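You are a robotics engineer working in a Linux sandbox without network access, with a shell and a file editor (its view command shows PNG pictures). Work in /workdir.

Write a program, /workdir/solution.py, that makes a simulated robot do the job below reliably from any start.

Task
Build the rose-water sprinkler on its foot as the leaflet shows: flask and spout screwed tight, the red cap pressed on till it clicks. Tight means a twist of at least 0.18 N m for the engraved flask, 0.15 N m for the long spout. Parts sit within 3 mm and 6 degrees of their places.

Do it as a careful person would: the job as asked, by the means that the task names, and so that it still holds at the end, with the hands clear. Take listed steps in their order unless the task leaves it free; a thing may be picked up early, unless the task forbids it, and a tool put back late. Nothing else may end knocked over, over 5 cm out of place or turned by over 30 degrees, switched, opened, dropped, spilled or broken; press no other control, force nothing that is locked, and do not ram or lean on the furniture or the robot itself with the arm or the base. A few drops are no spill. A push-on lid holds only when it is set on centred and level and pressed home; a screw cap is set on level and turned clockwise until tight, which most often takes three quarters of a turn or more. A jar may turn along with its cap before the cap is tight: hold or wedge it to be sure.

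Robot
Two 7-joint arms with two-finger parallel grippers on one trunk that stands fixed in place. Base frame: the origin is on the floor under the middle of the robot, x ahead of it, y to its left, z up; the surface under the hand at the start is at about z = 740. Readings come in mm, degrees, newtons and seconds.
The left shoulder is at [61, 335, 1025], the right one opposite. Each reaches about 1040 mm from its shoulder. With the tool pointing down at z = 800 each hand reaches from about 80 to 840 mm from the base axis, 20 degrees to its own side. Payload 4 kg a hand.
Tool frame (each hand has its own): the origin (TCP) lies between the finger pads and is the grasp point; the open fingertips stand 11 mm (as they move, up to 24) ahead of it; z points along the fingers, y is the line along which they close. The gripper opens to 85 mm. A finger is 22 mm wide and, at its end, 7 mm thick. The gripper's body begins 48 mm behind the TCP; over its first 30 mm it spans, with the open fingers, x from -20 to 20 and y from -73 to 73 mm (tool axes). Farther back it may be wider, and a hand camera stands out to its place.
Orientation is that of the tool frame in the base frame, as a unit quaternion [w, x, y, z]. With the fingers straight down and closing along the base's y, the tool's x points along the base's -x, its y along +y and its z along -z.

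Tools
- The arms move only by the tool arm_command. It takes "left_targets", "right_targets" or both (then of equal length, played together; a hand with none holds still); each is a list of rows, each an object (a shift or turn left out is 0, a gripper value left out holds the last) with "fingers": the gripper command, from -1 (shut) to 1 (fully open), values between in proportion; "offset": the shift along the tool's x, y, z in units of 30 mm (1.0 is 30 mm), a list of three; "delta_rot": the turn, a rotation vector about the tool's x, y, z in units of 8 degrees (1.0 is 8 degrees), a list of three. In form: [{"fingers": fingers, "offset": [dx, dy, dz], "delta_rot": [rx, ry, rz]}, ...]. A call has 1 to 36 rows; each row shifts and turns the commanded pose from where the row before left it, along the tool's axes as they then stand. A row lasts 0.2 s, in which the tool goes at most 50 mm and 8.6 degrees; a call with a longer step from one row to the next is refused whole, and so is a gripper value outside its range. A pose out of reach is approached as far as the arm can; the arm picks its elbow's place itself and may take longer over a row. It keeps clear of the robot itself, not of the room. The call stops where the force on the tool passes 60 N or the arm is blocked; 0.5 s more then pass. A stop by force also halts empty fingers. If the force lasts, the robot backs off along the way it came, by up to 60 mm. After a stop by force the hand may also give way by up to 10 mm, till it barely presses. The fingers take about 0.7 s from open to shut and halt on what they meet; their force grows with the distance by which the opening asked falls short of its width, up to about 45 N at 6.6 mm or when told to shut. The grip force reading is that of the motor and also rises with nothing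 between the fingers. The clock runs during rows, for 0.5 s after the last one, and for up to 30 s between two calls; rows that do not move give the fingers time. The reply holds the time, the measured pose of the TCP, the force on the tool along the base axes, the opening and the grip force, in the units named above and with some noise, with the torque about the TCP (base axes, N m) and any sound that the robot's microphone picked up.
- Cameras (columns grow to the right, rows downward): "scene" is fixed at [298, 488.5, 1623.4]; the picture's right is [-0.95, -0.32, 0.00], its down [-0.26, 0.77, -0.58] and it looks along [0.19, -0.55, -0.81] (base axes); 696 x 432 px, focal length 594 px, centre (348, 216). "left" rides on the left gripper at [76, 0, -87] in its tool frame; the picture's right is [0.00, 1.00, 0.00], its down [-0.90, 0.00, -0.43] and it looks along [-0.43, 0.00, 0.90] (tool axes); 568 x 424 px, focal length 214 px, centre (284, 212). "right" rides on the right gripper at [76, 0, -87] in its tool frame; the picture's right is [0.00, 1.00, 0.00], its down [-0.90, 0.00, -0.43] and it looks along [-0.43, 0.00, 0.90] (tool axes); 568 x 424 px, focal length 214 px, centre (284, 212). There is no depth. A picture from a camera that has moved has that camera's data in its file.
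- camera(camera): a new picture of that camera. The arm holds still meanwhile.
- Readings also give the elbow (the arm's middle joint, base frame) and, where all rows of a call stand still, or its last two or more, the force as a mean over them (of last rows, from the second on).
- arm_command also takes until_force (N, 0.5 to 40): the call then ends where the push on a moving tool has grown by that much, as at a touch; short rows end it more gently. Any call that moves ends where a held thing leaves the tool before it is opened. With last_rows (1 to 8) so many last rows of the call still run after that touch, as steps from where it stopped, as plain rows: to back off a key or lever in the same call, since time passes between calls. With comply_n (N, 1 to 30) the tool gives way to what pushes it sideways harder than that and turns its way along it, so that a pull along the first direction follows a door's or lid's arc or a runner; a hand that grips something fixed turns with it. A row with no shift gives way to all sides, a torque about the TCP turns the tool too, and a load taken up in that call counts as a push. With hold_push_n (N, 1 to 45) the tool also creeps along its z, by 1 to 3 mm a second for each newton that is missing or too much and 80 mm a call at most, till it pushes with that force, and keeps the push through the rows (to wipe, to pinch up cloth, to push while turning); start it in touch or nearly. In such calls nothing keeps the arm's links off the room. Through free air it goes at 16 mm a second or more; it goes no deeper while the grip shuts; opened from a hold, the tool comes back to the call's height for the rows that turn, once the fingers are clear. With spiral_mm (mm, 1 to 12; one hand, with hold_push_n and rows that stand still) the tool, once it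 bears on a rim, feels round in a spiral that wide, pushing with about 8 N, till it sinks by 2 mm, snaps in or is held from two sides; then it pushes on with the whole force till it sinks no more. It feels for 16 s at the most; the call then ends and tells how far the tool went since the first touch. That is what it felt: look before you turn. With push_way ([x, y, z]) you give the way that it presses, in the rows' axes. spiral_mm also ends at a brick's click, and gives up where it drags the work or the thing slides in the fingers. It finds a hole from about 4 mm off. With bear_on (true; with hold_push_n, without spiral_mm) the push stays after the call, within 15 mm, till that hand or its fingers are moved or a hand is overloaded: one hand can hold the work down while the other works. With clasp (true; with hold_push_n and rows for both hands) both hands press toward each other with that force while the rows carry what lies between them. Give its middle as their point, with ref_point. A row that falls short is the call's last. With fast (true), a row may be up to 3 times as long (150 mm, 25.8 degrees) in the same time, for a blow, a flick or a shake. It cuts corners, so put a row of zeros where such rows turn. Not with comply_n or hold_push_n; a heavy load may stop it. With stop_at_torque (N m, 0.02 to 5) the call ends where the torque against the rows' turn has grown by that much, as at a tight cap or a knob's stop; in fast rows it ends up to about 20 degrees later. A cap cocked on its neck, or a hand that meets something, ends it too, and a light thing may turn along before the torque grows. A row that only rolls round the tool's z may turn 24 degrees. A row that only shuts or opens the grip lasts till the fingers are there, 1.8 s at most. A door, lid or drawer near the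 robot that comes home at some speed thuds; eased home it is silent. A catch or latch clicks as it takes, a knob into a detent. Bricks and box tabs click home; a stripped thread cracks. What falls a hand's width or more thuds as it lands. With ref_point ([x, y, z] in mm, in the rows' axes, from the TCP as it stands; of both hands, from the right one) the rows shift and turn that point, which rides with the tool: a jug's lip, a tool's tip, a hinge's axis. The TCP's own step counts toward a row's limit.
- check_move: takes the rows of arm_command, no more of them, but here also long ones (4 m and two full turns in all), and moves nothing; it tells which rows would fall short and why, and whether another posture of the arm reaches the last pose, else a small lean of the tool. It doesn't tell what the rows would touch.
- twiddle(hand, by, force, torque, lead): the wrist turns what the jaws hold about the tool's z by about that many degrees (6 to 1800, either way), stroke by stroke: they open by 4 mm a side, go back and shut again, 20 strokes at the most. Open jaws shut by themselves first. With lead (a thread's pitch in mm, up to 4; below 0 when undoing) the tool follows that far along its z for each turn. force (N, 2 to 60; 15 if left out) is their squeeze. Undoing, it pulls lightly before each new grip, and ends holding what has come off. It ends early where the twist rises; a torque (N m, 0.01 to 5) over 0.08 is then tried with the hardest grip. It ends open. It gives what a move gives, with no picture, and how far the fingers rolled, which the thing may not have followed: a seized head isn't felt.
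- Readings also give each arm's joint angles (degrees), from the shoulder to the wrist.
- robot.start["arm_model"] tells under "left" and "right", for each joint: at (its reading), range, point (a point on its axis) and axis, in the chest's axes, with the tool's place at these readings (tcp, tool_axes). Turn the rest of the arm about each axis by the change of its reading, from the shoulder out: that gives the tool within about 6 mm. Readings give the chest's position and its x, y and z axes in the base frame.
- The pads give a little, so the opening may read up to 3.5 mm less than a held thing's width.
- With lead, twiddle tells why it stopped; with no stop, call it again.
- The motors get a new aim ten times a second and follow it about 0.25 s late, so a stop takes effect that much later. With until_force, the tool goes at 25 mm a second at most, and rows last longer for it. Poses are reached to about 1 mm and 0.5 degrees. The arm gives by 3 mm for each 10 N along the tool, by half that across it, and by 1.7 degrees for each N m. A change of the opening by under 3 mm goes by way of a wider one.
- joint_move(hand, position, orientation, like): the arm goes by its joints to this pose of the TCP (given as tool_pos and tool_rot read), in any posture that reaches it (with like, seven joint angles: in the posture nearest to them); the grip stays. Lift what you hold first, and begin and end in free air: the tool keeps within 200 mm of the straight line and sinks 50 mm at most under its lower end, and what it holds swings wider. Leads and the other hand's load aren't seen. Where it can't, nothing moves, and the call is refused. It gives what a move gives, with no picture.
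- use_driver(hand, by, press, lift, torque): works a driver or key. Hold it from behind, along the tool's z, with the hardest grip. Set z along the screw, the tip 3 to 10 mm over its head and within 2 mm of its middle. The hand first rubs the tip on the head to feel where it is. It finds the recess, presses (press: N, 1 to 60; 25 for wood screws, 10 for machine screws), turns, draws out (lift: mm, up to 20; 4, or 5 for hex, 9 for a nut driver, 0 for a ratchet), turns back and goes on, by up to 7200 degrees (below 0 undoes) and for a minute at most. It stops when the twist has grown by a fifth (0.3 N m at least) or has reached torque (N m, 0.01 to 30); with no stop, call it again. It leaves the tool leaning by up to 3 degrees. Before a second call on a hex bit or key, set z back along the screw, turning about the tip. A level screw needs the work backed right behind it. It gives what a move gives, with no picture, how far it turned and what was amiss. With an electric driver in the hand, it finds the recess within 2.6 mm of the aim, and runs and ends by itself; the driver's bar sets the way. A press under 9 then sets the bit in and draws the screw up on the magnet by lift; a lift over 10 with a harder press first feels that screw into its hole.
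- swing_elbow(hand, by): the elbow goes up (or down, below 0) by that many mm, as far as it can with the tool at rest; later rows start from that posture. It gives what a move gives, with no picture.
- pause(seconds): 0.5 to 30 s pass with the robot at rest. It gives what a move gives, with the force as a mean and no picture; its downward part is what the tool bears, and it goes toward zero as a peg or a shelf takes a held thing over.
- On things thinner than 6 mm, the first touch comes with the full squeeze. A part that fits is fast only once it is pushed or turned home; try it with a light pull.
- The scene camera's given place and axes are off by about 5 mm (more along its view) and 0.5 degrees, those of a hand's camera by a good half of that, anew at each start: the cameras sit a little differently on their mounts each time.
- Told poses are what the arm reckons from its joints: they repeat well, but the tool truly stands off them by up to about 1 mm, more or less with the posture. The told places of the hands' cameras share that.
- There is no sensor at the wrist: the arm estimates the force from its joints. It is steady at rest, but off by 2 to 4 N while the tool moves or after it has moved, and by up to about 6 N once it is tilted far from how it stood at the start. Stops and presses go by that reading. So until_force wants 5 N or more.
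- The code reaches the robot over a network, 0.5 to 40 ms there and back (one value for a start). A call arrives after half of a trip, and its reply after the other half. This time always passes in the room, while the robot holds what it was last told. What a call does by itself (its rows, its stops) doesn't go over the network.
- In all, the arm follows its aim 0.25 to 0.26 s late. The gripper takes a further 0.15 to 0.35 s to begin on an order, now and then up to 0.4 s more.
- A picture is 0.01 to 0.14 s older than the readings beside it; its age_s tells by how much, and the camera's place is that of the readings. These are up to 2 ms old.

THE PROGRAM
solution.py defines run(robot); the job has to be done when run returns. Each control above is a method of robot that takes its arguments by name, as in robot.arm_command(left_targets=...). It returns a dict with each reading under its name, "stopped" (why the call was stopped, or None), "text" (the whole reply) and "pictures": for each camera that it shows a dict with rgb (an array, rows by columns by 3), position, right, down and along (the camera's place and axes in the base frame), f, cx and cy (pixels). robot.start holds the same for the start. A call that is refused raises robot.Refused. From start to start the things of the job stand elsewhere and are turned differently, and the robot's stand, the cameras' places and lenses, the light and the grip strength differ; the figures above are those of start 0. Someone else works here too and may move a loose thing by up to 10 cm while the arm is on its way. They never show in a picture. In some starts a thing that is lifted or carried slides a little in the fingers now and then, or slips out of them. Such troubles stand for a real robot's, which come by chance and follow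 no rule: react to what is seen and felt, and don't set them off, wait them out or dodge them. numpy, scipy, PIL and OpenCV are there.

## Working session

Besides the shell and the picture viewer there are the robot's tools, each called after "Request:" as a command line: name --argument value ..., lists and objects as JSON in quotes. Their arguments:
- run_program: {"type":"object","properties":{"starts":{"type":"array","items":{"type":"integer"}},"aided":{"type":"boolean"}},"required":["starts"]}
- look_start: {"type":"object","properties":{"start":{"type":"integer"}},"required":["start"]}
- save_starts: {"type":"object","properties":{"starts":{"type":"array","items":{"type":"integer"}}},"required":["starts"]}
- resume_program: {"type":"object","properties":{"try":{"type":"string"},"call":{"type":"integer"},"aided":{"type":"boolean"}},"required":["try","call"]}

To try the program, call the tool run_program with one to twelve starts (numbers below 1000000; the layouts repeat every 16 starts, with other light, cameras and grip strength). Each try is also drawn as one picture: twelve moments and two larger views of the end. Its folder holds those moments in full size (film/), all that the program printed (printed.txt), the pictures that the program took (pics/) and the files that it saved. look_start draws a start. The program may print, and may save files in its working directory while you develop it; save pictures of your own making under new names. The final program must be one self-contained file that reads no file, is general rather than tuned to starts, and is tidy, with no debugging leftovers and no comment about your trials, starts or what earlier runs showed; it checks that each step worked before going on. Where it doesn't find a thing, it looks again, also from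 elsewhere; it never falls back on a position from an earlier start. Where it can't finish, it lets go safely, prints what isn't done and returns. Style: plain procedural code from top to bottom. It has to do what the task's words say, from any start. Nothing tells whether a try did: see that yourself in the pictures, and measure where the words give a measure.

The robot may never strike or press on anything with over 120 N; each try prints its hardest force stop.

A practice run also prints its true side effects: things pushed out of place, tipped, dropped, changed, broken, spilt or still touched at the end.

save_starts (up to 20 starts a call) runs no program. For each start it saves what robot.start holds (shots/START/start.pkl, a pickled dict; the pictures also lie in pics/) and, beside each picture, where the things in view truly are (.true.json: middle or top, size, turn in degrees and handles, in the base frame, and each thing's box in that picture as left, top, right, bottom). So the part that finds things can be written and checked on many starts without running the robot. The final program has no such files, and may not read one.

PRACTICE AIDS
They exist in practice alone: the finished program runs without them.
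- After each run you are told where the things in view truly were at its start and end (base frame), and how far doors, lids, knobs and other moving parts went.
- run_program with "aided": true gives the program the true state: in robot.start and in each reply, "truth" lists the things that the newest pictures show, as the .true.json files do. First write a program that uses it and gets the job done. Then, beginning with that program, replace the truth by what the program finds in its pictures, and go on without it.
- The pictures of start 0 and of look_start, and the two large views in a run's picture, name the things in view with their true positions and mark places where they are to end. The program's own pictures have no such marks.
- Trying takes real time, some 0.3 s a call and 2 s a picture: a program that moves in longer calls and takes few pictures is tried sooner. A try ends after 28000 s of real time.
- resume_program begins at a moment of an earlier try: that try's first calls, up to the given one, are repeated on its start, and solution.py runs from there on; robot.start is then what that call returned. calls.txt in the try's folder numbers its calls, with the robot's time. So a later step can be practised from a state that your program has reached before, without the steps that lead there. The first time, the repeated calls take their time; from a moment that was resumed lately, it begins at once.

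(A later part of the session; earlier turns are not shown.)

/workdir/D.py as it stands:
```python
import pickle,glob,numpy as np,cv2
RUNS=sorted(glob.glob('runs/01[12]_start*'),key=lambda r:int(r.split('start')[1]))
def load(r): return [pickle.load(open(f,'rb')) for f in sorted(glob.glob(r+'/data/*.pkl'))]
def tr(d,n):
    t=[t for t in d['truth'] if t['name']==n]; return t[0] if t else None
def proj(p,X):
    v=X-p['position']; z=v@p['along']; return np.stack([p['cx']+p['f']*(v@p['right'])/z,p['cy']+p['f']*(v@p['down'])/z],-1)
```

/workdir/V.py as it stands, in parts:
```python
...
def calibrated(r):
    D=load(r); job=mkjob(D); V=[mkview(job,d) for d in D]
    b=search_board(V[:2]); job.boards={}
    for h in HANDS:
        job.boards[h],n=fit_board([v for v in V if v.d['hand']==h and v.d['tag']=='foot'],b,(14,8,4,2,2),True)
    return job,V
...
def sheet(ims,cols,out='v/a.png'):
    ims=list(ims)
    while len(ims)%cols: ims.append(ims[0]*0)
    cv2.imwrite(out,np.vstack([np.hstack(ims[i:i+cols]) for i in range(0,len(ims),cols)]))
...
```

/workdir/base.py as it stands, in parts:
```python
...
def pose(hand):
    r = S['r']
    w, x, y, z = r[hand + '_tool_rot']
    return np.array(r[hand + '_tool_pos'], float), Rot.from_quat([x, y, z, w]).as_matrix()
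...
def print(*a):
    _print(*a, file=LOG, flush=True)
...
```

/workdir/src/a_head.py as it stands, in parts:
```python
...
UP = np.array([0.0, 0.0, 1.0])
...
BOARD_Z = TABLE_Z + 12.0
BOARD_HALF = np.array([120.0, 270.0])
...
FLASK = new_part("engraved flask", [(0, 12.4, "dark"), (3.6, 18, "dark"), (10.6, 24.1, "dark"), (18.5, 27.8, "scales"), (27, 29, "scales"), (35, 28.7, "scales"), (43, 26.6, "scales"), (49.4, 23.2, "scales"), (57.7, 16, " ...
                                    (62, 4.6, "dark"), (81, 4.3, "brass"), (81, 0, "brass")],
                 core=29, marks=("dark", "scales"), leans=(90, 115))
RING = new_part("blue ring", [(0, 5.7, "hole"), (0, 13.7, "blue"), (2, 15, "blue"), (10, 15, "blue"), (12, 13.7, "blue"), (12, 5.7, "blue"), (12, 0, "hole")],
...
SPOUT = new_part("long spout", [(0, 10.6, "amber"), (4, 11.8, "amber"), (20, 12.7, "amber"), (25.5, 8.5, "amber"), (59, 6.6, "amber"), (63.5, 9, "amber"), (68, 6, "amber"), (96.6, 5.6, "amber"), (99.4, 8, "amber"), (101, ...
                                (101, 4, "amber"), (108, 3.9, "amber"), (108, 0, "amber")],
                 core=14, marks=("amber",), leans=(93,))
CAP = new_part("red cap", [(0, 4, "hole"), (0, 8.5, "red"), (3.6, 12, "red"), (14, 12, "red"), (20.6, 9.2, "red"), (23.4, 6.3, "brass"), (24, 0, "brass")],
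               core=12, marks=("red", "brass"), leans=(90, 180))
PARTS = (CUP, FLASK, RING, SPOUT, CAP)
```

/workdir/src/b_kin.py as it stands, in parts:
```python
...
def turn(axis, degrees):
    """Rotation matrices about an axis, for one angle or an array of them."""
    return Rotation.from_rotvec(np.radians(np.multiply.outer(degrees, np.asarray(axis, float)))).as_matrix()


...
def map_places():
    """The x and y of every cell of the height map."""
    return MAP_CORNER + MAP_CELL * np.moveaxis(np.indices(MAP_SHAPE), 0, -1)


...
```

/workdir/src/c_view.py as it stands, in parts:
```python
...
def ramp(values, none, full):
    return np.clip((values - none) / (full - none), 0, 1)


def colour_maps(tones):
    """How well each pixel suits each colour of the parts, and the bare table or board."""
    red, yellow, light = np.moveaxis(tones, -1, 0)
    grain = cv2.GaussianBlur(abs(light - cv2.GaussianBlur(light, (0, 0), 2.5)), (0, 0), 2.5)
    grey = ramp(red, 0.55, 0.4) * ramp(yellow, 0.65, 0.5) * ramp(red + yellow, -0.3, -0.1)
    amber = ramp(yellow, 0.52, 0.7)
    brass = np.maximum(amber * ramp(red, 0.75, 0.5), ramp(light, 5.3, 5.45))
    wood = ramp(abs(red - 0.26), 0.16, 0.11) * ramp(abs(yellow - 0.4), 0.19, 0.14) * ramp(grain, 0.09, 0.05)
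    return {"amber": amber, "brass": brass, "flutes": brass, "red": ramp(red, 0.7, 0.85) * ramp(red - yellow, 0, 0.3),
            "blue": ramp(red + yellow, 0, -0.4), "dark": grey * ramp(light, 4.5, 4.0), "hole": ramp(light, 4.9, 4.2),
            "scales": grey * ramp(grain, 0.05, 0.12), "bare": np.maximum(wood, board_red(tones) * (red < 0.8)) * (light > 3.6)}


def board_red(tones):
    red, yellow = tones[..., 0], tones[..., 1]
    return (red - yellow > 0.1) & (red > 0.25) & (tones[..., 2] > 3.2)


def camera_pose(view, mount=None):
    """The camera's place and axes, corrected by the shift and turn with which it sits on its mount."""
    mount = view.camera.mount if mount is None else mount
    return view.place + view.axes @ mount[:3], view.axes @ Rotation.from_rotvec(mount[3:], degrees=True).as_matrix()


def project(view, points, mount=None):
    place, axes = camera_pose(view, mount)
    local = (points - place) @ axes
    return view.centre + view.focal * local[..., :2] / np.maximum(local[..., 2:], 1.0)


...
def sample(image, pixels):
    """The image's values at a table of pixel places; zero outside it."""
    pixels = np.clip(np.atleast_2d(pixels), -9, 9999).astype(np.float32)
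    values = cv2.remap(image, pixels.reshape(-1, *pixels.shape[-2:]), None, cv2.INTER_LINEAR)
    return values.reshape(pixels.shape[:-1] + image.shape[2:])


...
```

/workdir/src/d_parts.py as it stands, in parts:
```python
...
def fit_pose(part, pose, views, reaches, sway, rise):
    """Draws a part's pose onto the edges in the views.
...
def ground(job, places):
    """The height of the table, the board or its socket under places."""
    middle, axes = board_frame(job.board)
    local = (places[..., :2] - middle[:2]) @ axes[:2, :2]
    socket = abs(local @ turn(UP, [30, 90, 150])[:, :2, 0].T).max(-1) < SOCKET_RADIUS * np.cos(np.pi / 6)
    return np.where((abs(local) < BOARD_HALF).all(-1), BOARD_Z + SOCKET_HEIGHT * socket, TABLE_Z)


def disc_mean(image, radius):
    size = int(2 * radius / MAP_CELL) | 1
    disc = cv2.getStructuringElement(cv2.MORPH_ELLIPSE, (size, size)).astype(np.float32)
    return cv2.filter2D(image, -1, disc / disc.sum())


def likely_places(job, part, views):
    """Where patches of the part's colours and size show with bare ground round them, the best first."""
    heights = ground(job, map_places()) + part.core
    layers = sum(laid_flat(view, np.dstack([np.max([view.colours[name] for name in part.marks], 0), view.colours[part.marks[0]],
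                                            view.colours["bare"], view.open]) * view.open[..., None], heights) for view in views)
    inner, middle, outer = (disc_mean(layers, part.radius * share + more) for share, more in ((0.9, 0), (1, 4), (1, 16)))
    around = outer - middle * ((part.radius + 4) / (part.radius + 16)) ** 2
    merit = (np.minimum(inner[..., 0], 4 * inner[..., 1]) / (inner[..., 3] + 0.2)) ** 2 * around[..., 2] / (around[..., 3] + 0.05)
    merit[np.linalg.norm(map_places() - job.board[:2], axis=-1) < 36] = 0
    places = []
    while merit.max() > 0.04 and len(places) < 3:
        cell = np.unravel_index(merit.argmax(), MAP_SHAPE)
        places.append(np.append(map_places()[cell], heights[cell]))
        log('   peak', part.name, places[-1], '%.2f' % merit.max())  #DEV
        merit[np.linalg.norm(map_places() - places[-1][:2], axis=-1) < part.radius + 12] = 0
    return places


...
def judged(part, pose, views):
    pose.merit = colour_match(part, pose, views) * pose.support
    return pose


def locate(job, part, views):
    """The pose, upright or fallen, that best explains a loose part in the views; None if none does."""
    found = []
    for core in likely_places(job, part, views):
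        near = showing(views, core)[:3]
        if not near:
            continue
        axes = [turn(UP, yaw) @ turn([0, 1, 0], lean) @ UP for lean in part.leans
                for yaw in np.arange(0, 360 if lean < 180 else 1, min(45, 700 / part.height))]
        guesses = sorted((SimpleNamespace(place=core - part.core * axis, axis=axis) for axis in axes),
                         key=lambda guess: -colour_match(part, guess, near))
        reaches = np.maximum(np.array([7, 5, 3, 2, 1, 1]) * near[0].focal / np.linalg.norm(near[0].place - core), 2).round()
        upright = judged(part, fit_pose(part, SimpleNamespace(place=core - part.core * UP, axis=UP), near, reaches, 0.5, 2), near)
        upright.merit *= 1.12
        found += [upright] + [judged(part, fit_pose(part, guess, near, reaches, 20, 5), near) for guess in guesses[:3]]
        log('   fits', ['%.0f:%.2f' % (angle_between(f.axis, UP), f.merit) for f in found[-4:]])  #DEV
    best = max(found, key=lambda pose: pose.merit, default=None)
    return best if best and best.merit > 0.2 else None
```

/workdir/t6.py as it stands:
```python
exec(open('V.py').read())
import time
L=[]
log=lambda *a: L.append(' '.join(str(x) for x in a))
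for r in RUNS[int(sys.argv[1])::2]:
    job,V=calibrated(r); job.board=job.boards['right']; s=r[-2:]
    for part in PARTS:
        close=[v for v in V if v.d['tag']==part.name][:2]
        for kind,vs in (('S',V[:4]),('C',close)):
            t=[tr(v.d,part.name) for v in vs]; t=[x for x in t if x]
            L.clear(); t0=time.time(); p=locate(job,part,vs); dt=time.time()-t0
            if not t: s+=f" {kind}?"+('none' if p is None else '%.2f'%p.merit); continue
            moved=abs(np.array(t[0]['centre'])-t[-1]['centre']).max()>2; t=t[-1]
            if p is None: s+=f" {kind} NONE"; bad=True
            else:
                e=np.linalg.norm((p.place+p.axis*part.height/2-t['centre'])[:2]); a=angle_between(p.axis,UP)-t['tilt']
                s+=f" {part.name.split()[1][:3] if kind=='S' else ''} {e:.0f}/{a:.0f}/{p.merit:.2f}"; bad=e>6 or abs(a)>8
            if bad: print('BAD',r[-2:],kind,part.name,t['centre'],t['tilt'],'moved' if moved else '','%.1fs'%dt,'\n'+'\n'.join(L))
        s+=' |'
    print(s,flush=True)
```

View /workdir/v/a.png

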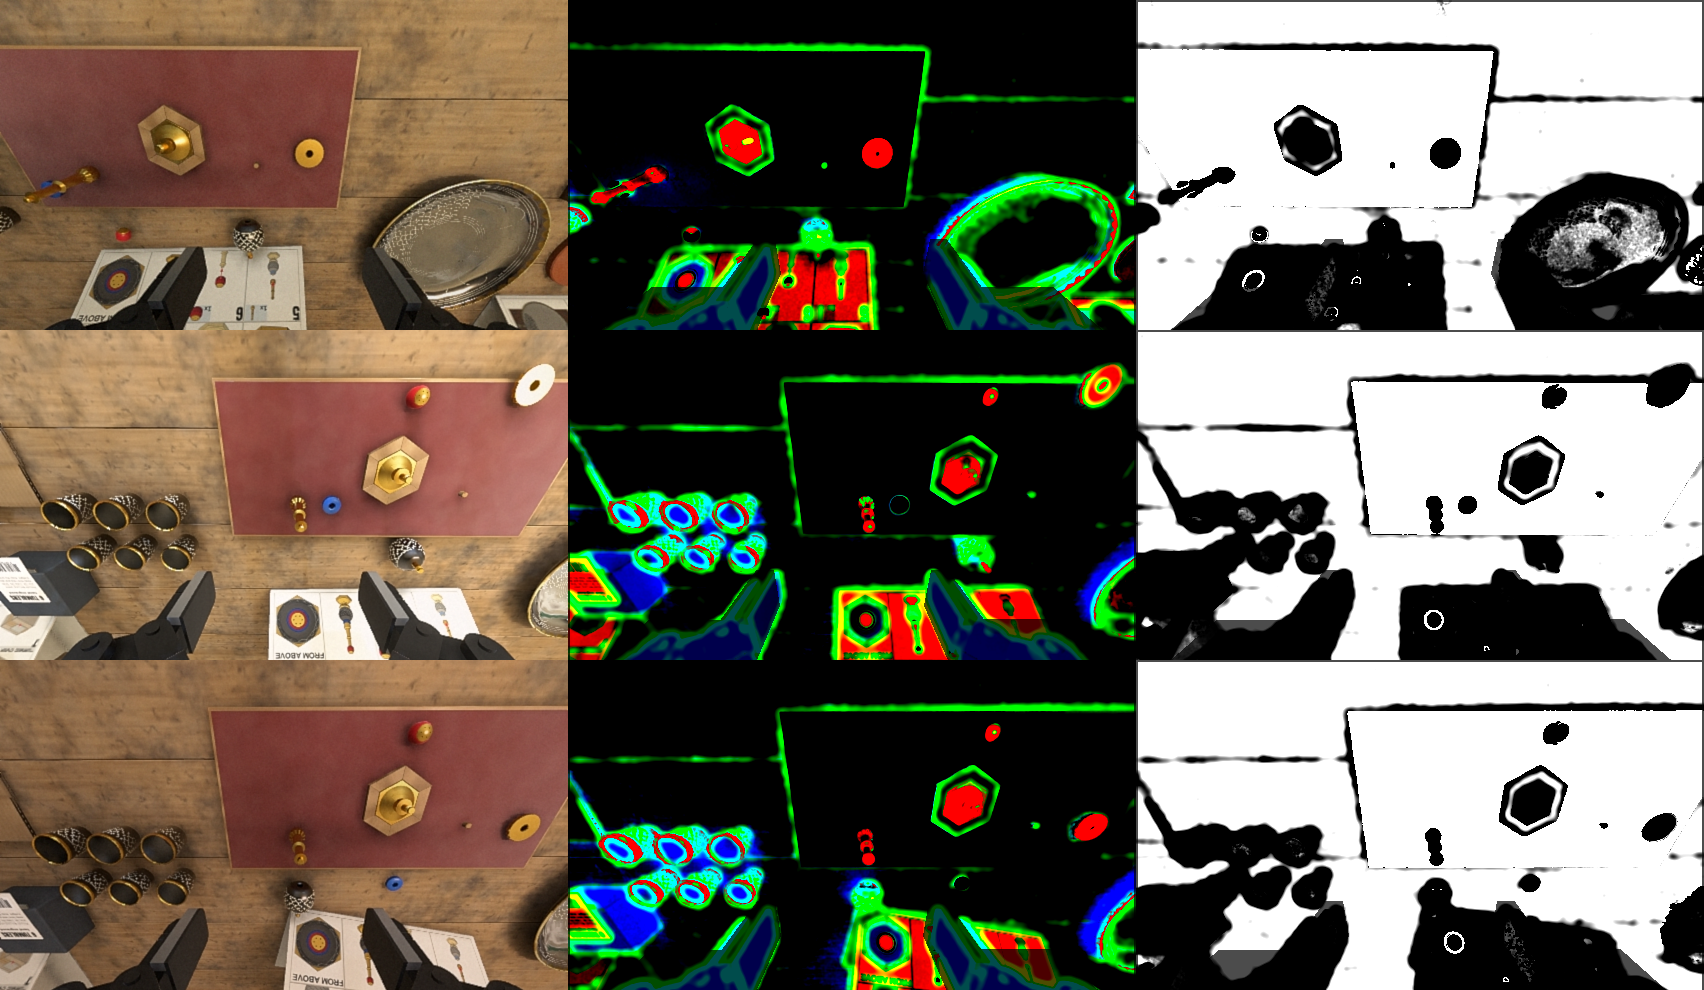

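```bash
cd /workdir; python3 - <<'E'
s=open('/workdir/src/c_view.py').read()
a=s.index('    grain = cv2.G'); b=s.index('def board_red')
s=s[:a]+'''    ground = cv2.morphologyEx(light, cv2.MORPH_OPEN, np.ones((5, 5)))
    lines = cv2.GaussianBlur(light - ground, (0, 0), 2.5)
    grey = ramp(red, 0.5, 0.38) * ramp(yellow, 0.65, 0.5) * ramp(red + yellow, -0.3, -0.1)
    dark, scales = grey * ramp(ground, 4.4, 4.0), grey * ramp(ground, 4.9, 4.5) * ramp(lines, 0.06, 0.16)
    amber = ramp(yellow, 0.52, 0.7)
    brass = np.maximum(amber * ramp(red, 0.75, 0.5), ramp(light, 5.3, 5.45))
    wood = ramp(abs(red - 0.26), 0.16, 0.11) * ramp(abs(yellow - 0.4), 0.19, 0.14) * (1 - scales) * (1 - dark)
    return {"amber": amber, "brass": brass, "flutes": brass, "red": ramp(red, 0.7, 0.85) * ramp(red - yellow, 0, 0.3),
            "blue": ramp(red + yellow, 0, -0.4), "dark": dark * ramp(lines, 0.3, 0.1), "hole": ramp(light, 4.9, 4.2),
            "scales": scales, "bare": np.maximum(wood, board_red(tones) * (red < 0.8))}


'''+s[b:]
open('/workdir/src/c_view.py','w').write(s)
s=open('/workdir/src/d_parts.py').read()
a=s.index('    around = outer'); b=s.index('    places = []')
s=s[:a]+'''    around = outer - middle * ((part.radius + 4) / (part.radius + 16)) ** 2
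    inner, around = inner / (inner[..., 3:] + 0.2), around / (around[..., 3:] + 0.05)
    merit = np.maximum(np.minimum(inner[..., 0], 4 * inner[..., 1]) - 0.5 * around[..., 1], 0) * (around[..., 2] + 0.2)
    offsets = map_places() - job.board[:2]
    merit /= 1 + np.linalg.norm(np.maximum(abs(offsets) - BOARD_HALF - 100, 0), axis=-1) / 100
    merit[np.linalg.norm(offsets, axis=-1) < 36] = 0
'''+s[b:]
s=s.replace("merit.max() > 0.04 and","merit.max() > 0.15 and").replace("np.array([7, 5, 3, 2, 1, 1])","np.array([9, 7, 5, 3, 2, 1, 1])")
s=s.replace('''        axes = [turn(UP, yaw) @ turn([0, 1, 0], lean) @ UP for lean in part.leans
''','''        on_step = np.ptp(ground(job, core + turn(UP, np.arange(0, 360, 30))[:, :, 0] * (part.radius + 2))) > 5
        axes = [turn(UP, yaw) @ turn([0, 1, 0], lean) @ UP for lean in part.leans if on_step or lean > 60
''').replace('''        upright.merit *= 1.12
        found += [upright] + [judged(part, fit_pose(part, guess, near, reaches, 20, 5), near) for guess in guesses[:3]]
''','''        upright.merit *= 0.85 if on_step and core[2] - part.core < BOARD_Z else 1.15
        fallen = [judged(part, fit_pose(part, guess, near, reaches, 15, 4), near) for guess in guesses[:3]]
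        found += [upright] + [pose for pose in fallen if on_step or pose.axis[2] < 0.6]
''')
open('/workdir/src/d_parts.py','w').write(s)
E
sed -i "s/(('S',V\[:4\]),/(('S',V[2:8]),/" t6.py
export OMP_NUM_THREADS=1 OPENBLAS_NUM_THREADS=1; time (python3 t6.py 0 > /tmp/a 2>&1 &  python3 t6.py 1 > /tmp/b 2>&1; wait); cat /tmp/a /tmp/b
```

```text
16 cup 1/0/0.82  1/0/0.88 | fla 0/0/0.48  1/0/0.72 | rin 2/0/0.78  1/0/0.80 | spo 1/0/0.76  1/0/0.62 | cap 1/0/0.56  1/0/0.48 |
BAD 18 S engraved flask [693.0, 134.0, 769.0] 85  1.1s 
   peak engraved flask [ 574. -310.  769.] 0.54
   peak engraved flask [666. 116. 769.] 0.52
   peak engraved flask [ 648. -316.  769.] 0.42
   fits ['0:0.03', '118:0.06', '116:0.05', '91:0.05']
   fits ['0:0.03', '101:0.08', '113:0.05', '109:0.06']
   fits ['0:0.01', '89:0.03', '87:0.05', '91:0.04']
BAD 18 C engraved flask [693.0, 134.0, 769.0] 85  0.6s 
   peak engraved flask [692. 122. 769.] 0.48
   peak engraved flask [718. 346. 769.] 0.41
   peak engraved flask [624. 388. 769.] 0.34
   fits ['0:0.05', '114:0.12', '119:0.14', '115:0.12']
   fits ['0:0.04', '115:0.06', '115:0.06', '115:0.05']
BAD 18 C red cap [691.0, -115.0, 752.0] 90  0.3s 
   peak red cap [ 692. -118.  752.] 0.97
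   fits ['0:0.18', '176:0.35', '88:0.35', '89:0.22']
18 cup 1/0/0.72  2/0/0.85 | S NONE C NONE | rin 2/0/0.75  2/0/0.85 | spo 2/0/0.71  1/0/0.61 | cap 3/2/0.39  1/86/0.35 |
BAD 20 C fluted cup [390.0, -230.0, 758.0] 0 moved 0.3s 
   peak fluted cup [ 394. -228.  762.] 0.50
   peak fluted cup [ 360. -140.  762.] 0.45
   peak fluted cup [602.  54. 750.] 0.40
   fits ['0:0.21', '174:0.10']
   fits ['0:0.21', '174:0.10', '0:0.27', '178:0.06']
   fits ['0:0.27', '178:0.06', '0:0.07', '180:0.07']
20 cup 1/0/0.90  93/0/0.27 | fla 2/0/0.33  1/0/0.49 | rin 2/0/0.84  1/0/0.83 | spo 2/0/0.65  1/0/0.61 | cap 2/-3/0.78  1/-3/0.58 |
22 cup 0/0/0.72  2/0/0.76 | fla 0/0/0.31  1/0/0.34 | rin 0/0/0.90  0/0/0.90 | spo 0/0/0.53  0/0/0.66 | cap 1/0/0.55  0/0/0.44 |
BAD 24 C engraved flask [677.0, 85.0, 763.0] 118  0.9s 
   peak engraved flask [658.  88. 769.] 0.65
   peak engraved flask [668. 254. 769.] 0.37
   peak engraved flask [698.  78. 769.] 0.34
   fits ['0:0.09', '115:0.09', '129:0.16', '132:0.09']
   fits ['0:0.06', '115:0.05', '115:0.04', '115:0.04']
   fits ['0:0.04', '124:0.09', '123:0.11', '123:0.09']
24 cup 2/0/0.66  1/0/0.79 | fla 3/-1/0.40 C NONE | rin 2/-0/0.32  0/-0/0.62 | spo 1/0/0.64  1/0/0.69 | cap 1/0/0.64  2/0/0.53 |
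28 cup 4/-1/0.42  3/-5/0.57 | fla 1/0/0.44  1/0/0.44 | rin 0/0/0.86  0/0/0.88 | spo 1/0/0.67  1/0/0.66 | cap 1/0/0.63  0/0/0.47 |
30 cup 2/0/0.81  1/0/0.70 | fla 2/0/0.57  1/0/0.47 | rin 1/0/0.53  2/0/0.84 | spo 2/0/0.73  2/0/0.64 | cap 2/0/0.89  2/0/0.67 |
BAD 17 C engraved flask [490.0, -18.0, 792.0] 0 moved 0.7s 
   peak engraved flask [ 492. -256.  769.] 0.57
   peak engraved flask [ 566. -252.  769.] 0.47
   peak engraved flask [210. 240. 769.] 0.37
   fits ['0:0.03', '86:0.11', '87:0.11', '115:0.07']
   fits ['0:0.00', '115:0.03', '115:0.01', '115:0.01']
17 cup 2/0/0.77  2/0/0.90 | fla 1/0/0.50 C NONE | rin 1/0/0.91  2/0/0.87 | spo 1/0/0.65  2/0/0.67 | cap 1/0/0.74  2/0/0.54 |
19 cup 2/0/0.88  2/0/0.55 | fla 2/0/0.57  2/0/0.54 | rin 2/0/0.89  2/0/0.76 | spo 2/0/0.61  2/0/0.68 | cap 3/0/0.63  2/0/0.57 |
BAD 21 C engraved flask [675.0, 75.0, 766.0] 101  0.7s 
   peak engraved flask [268. 308. 769.] 0.40
   peak engraved flask [682.  68. 769.] 0.38
   peak engraved flask [270. 266. 769.] 0.33
   fits ['0:0.00', '115:0.03', '115:0.01', '115:0.01']
   fits ['0:0.05', '114:0.10', '123:0.12', '124:0.13']
21 cup 1/0/0.70  1/0/0.79 | fla 0/1/0.40 C NONE | rin 2/0/0.81  1/0/0.85 | spo 1/0/0.57  1/0/0.64 | cap 1/0/0.52  1/0/0.53 |
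BAD 23 S engraved flask [696.0, -213.0, 767.0] 97  1.4s 
   peak engraved flask [ 576. -406.  769.] 0.51
   peak engraved flask [ 670. -206.  769.] 0.47
   peak engraved flask [ 646. -400.  769.] 0.45
   fits ['0:0.04', '118:0.07', '121:0.05', '90:0.06']
   fits ['0:0.04', '117:0.11', '117:0.12', '118:0.14']
   fits ['0:0.02', '96:0.04', '89:0.03', '94:0.03']
BAD 23 C engraved flask [696.0, -213.0, 767.0] 97  0.5s 
   peak engraved flask [ 694. -222.  769.] 0.56
   peak engraved flask [ 664. -404.  769.] 0.50
   peak engraved flask [ 602. -408.  769.] 0.39
   fits ['0:0.06', '119:0.12', '114:0.13', '114:0.12']
23 cup 2/0/0.65  2/0/0.94 | S NONE C NONE | rin 2/0/0.74  2/0/0.86 | spo 1/0/0.62  1/0/0.63 | cap 2/0/0.63  2/0/0.46 |
27 cup 1/0/0.81  1/0/0.88 | fla 1/0/0.39  1/0/0.75 | rin 1/0/0.78  1/0/0.83 | spo 1/0/0.61  1/0/0.62 | cap 1/-0/0.43  1/-2/0.73 |
29 cup 0/0/0.84  1/0/0.88 | fla 1/0/0.21  0/0/0.51 | rin 1/0/0.78  1/0/0.85 | spo 1/0/0.57  1/0/0.65 | cap 0/0/0.51  1/0/0.42 |
31 cup 1/0/0.66  2/0/0.74 | fla 1/0/0.52  2/0/0.51 | rin 1/0/0.72  1/0/0.84 | spo 0/0/0.47  1/0/0.59 | cap 1/0/0.85  1/0/0.41 |
real	0m55.335s
user	1m46.071s
sys	0m2.421s
```

```bash
cd /workdir; cat > t7.py <<'E'
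exec(open('V.py').read())
rows=[[],[],[]]
for r,ii in ((RUNS[2],(2,23,24)),(RUNS[5],(23,24)),(RUNS[7],(3,8)),(RUNS[8],(20,))):
    job,V=calibrated(r)
    for i in ii:
        v=V[i]; c=np.array(tr(v.d,FLASK.name)['centre']); u=project(v,c); s=210/(130*213/np.linalg.norm(v.place-c)); M=np.array([[s,0,105-s*u[0]],[0,s,105-s*u[1]]])
        for k,im in enumerate([v.rgb[:,:,::-1],(np.dstack([v.colours['dark'],v.colours['scales'],v.colours['brass']])*255).astype(np.uint8),(np.dstack([v.colours['bare']]*3)*255).astype(np.uint8)]):
            rows[k].append(cv2.warpAffine(im,M,(210,210)))
sheet(sum(rows,[]),8)
E
python3 t7.py
```

```text
(no output)
```

View /workdir/v/a.png

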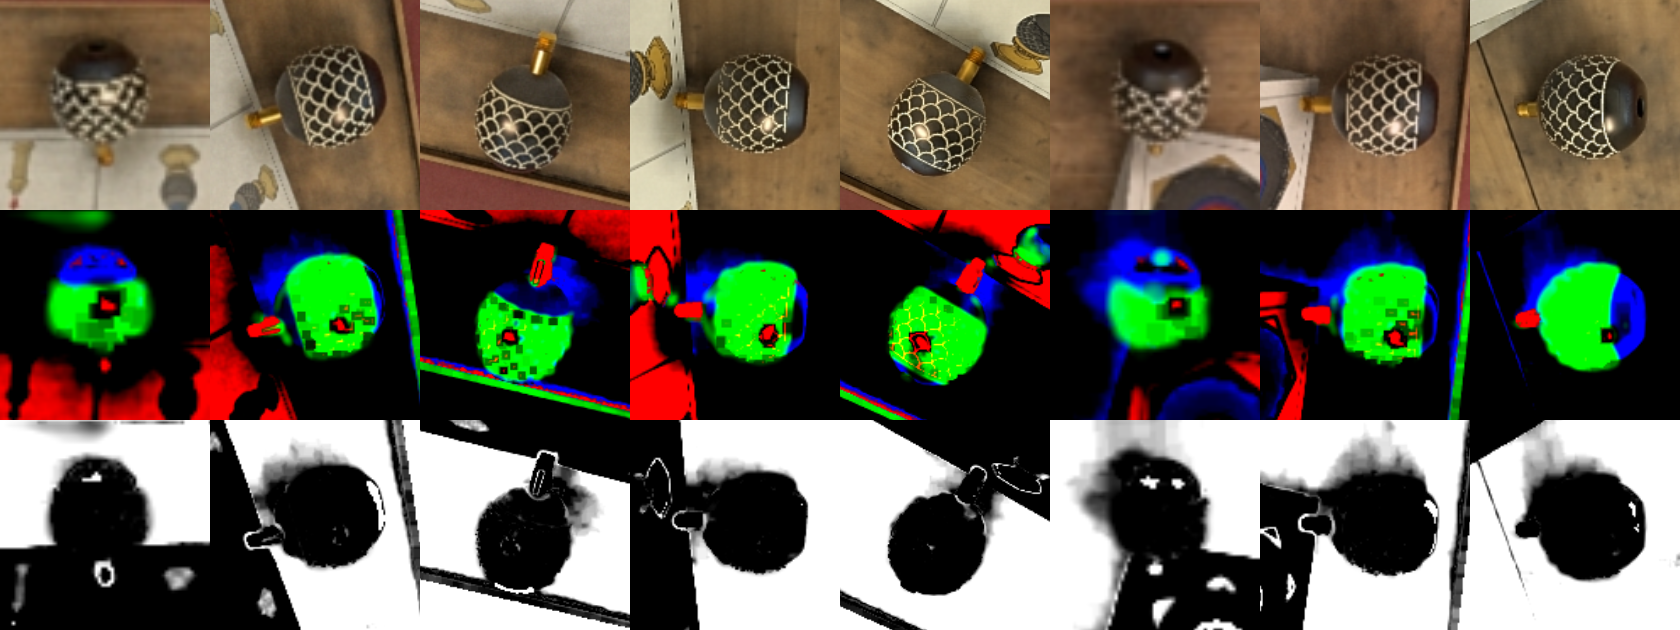

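```bash
cd /workdir; python3 - <<'E'
s=open('/workdir/src/c_view.py').read()
s=s.replace('''    dark, scales = grey * ramp(ground, 4.4, 4.0), grey * ramp(ground, 4.9, 4.5) * ramp(lines, 0.06, 0.16)
''','''    dark = grey * np.maximum(ramp(ground, 4.1, 3.7), ramp(red + yellow, 0.55, 0.4) * ramp(ground, 5.0, 4.7))
    scales = grey * ramp(ground, 5.1, 4.7) * ramp(lines, 0.06, 0.16)
''').replace('dark * ramp(lines, 0.3, 0.1)','dark * ramp(lines, 0.35, 0.15)')
open('/workdir/src/c_view.py','w').write(s)
s=open('/workdir/src/a_head.py').read()
s=s.replace('marks=("dark", "scales")','marks=("scales", "dark")').replace('leans=(90, 180)','leans=(90,)')
open('/workdir/src/a_head.py','w').write(s)
s=open('/workdir/src/d_parts.py').read()
a=s.index('    inner, middle, outer ='); b=s.index('    offsets = map')
s=s[:a]+'''    inner, middle, outer = (disc_mean(layers, part.radius + more) for more in (0, 12, 45))
    inner, middle, outer = (means / (means[..., 3:] + 0.2) for means in (inner, middle, outer))
    merit = (np.minimum(inner[..., 0], 4 * inner[..., 1]) - 0.4 * middle[..., 0]) * (outer[..., 2] + 0.3)
'''+s[b:]
s=s.replace("merit.max() > 0.15 and len(places) < 3","merit.max() > 0.15 and len(places) < 4")
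s=s.replace("for pose in fallen if on_step or pose.axis[2] < 0.6]","for pose in fallen if on_step or pose.axis[2] < 0.6]")
open('/workdir/src/d_parts.py','w').write(s)
E
export OMP_NUM_THREADS=1 OPENBLAS_NUM_THREADS=1; time (python3 t6.py 0 > /tmp/a 2>&1 &  python3 t6.py 1 > /tmp/b 2>&1; wait); cat /tmp/a /tmp/b
```

```text
16 cup 1/0/0.82  1/0/0.88 | fla 0/0/0.48  1/0/0.70 | rin 2/0/0.77  1/0/0.80 | spo 1/0/0.77  1/0/0.62 | cap 1/0/0.56  1/0/0.48 |
18 cup 1/0/0.72  2/0/0.85 | fla 4/-0/0.28  2/-0/0.55 | rin 2/0/0.75  2/0/0.85 | spo 2/0/0.71  1/0/0.61 | cap 3/-2/0.69  2/-3/0.56 |
BAD 20 C fluted cup [390.0, -230.0, 758.0] 0 moved 0.4s 
   peak fluted cup [ 392. -228.  762.] 0.39
   peak fluted cup [ 360. -142.  762.] 0.36
   peak fluted cup [604.  56. 750.] 0.36
   peak fluted cup [628.  -8. 750.] 0.34
   fits ['0:0.21', '168:0.11']
   fits ['0:0.21', '168:0.11', '0:0.27', '178:0.06']
   fits ['0:0.27', '178:0.06', '0:0.07', '180:0.07']
   fits ['0:0.07', '180:0.07', '0:0.05', '180:0.06']
20 cup 1/0/0.90  93/0/0.27 | fla 2/0/0.46  2/0/0.58 | rin 2/0/0.84  1/0/0.83 | spo 2/0/0.65  1/0/0.61 | cap 2/-3/0.78  1/-3/0.58 |
22 cup 0/0/0.72  2/0/0.77 | fla 0/0/0.47  1/0/0.46 | rin 0/0/0.90  0/0/0.90 | spo 0/0/0.53  0/0/0.66 | cap 1/0/0.55  0/0/0.44 |
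24 cup 2/0/0.66  1/0/0.79 | fla 3/-2/0.41  2/0/0.58 | rin 2/-0/0.32  0/-0/0.62 | spo 1/0/0.65  1/0/0.69 | cap 1/0/0.64  2/0/0.53 |
28 cup 4/-1/0.42  3/-5/0.57 | fla 1/0/0.60  1/0/0.56 | rin 0/0/0.86  0/0/0.88 | spo 1/0/0.67  1/0/0.66 | cap 1/0/0.63  0/0/0.47 |
30 cup 2/0/0.80  1/0/0.70 | fla 2/0/0.61  1/0/0.48 | rin 1/0/0.53  2/0/0.84 | spo 2/0/0.73  2/0/0.64 | cap 2/0/0.89  2/0/0.68 |
BAD 17 C engraved flask [490.0, -18.0, 792.0] 0 moved 1.1s 
   peak engraved flask [ 482. -262.  769.] 0.37
   peak engraved flask [532.  40. 781.] 0.33
   peak engraved flask [492. -18. 781.] 0.31
   peak engraved flask [ 562. -270.  769.] 0.30
   fits ['0:0.03', '112:0.03', '107:0.06', '112:0.05']
   fits ['0:0.16', '118:0.03', '116:0.02', '117:0.02']
   fits ['0:0.16', '120:0.02', '120:0.05', '118:0.04']
17 cup 2/0/0.77  2/0/0.90 | fla 1/0/0.67 C NONE | rin 1/0/0.91  2/0/0.87 | spo 1/0/0.65  2/0/0.67 | cap 1/0/0.74  2/0/0.54 |
19 cup 2/0/0.88  2/0/0.55 | fla 2/0/0.66  2/0/0.55 | rin 2/0/0.89  2/0/0.76 | spo 2/0/0.61  2/0/0.68 | cap 3/0/0.63  2/0/0.57 |
21 cup 1/0/0.70  1/0/0.79 | fla 2/-3/0.41  3/-0/0.63 | rin 2/0/0.81  1/0/0.85 | spo 1/0/0.57  1/0/0.64 | cap 1/0/0.58  1/0/0.52 |
23 cup 2/0/0.65  2/0/0.94 | fla 2/-1/0.45  2/1/0.56 | rin 2/0/0.74  2/0/0.86 | spo 1/0/0.62  1/0/0.63 | cap 2/0/0.64  2/0/0.46 |
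27 cup 1/0/0.80  1/0/0.88 | fla 1/0/0.47  1/0/0.77 | rin 1/0/0.79  1/0/0.83 | spo 1/0/0.61  1/0/0.62 | cap 1/-0/0.70  1/-2/0.73 |
29 cup 0/0/0.84  1/0/0.88 | fla 1/0/0.44  0/0/0.59 | rin 1/0/0.78  1/0/0.85 | spo 1/0/0.57  1/0/0.65 | cap 0/0/0.51  1/0/0.42 |
31 cup 1/0/0.66  2/0/0.74 | fla 1/0/0.65  2/0/0.58 | rin 1/0/0.72  1/0/0.84 | spo 0/0/0.47  1/0/0.59 | cap 1/0/0.85  1/0/0.41 |
real	1m15.016s
user	2m22.794s
sys	0m2.599s
```

```bash
cd /workdir
cat > t8.py <<'E'
exec(open('V.py').read())
ims=[]
for r in RUNS[:8]:
    job,V=calibrated(r); b=job.boards['right']; vs=[v for v in V if v.d['tag']=='foot' and v.d['hand']=='right']
    t=tr(V[3].d,SPOUT.name); print(np.array(t['centre'][:2])-tr(V[3].d,'sprinkler foot')['centre'][:2],end=' ')
    v=vs[2] if len(ims)%2 else vs[1]
    g=np.moveaxis(np.indices((200,200)),0,-1)*.4+[10,80]+b[:2]
    im=sample(v.rgb[:,:,::-1].copy(),project(v,np.dstack([g,np.full((200,200),752.)]))); cv2.drawMarker(im,(100,100),(0,255,0),cv2.MARKER_CROSS,8); ims.append(im)
    print(camera_pose(v)[0]-[b[0]+50,b[1]+120,752])
sheet(ims,8)
E
python3 t8.py
```

```text
[  50. -150.] [-122.64  -91.43  221.6 ]
[  50. -150.] [  9.51 -71.11 223.51]
[  50. -150.] [-120.99  -94.92  216.41]
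[  50. -150.] [ 12.24 -72.53 222.02]
[  50. -150.] [-122.98  -94.17  220.42]
[  50. -150.] [  5.92 -70.73 219.47]
[  50. -150.] [-121.92  -95.53  224.16]
[  50. -150.] [  7.58 -72.2  214.23]
```

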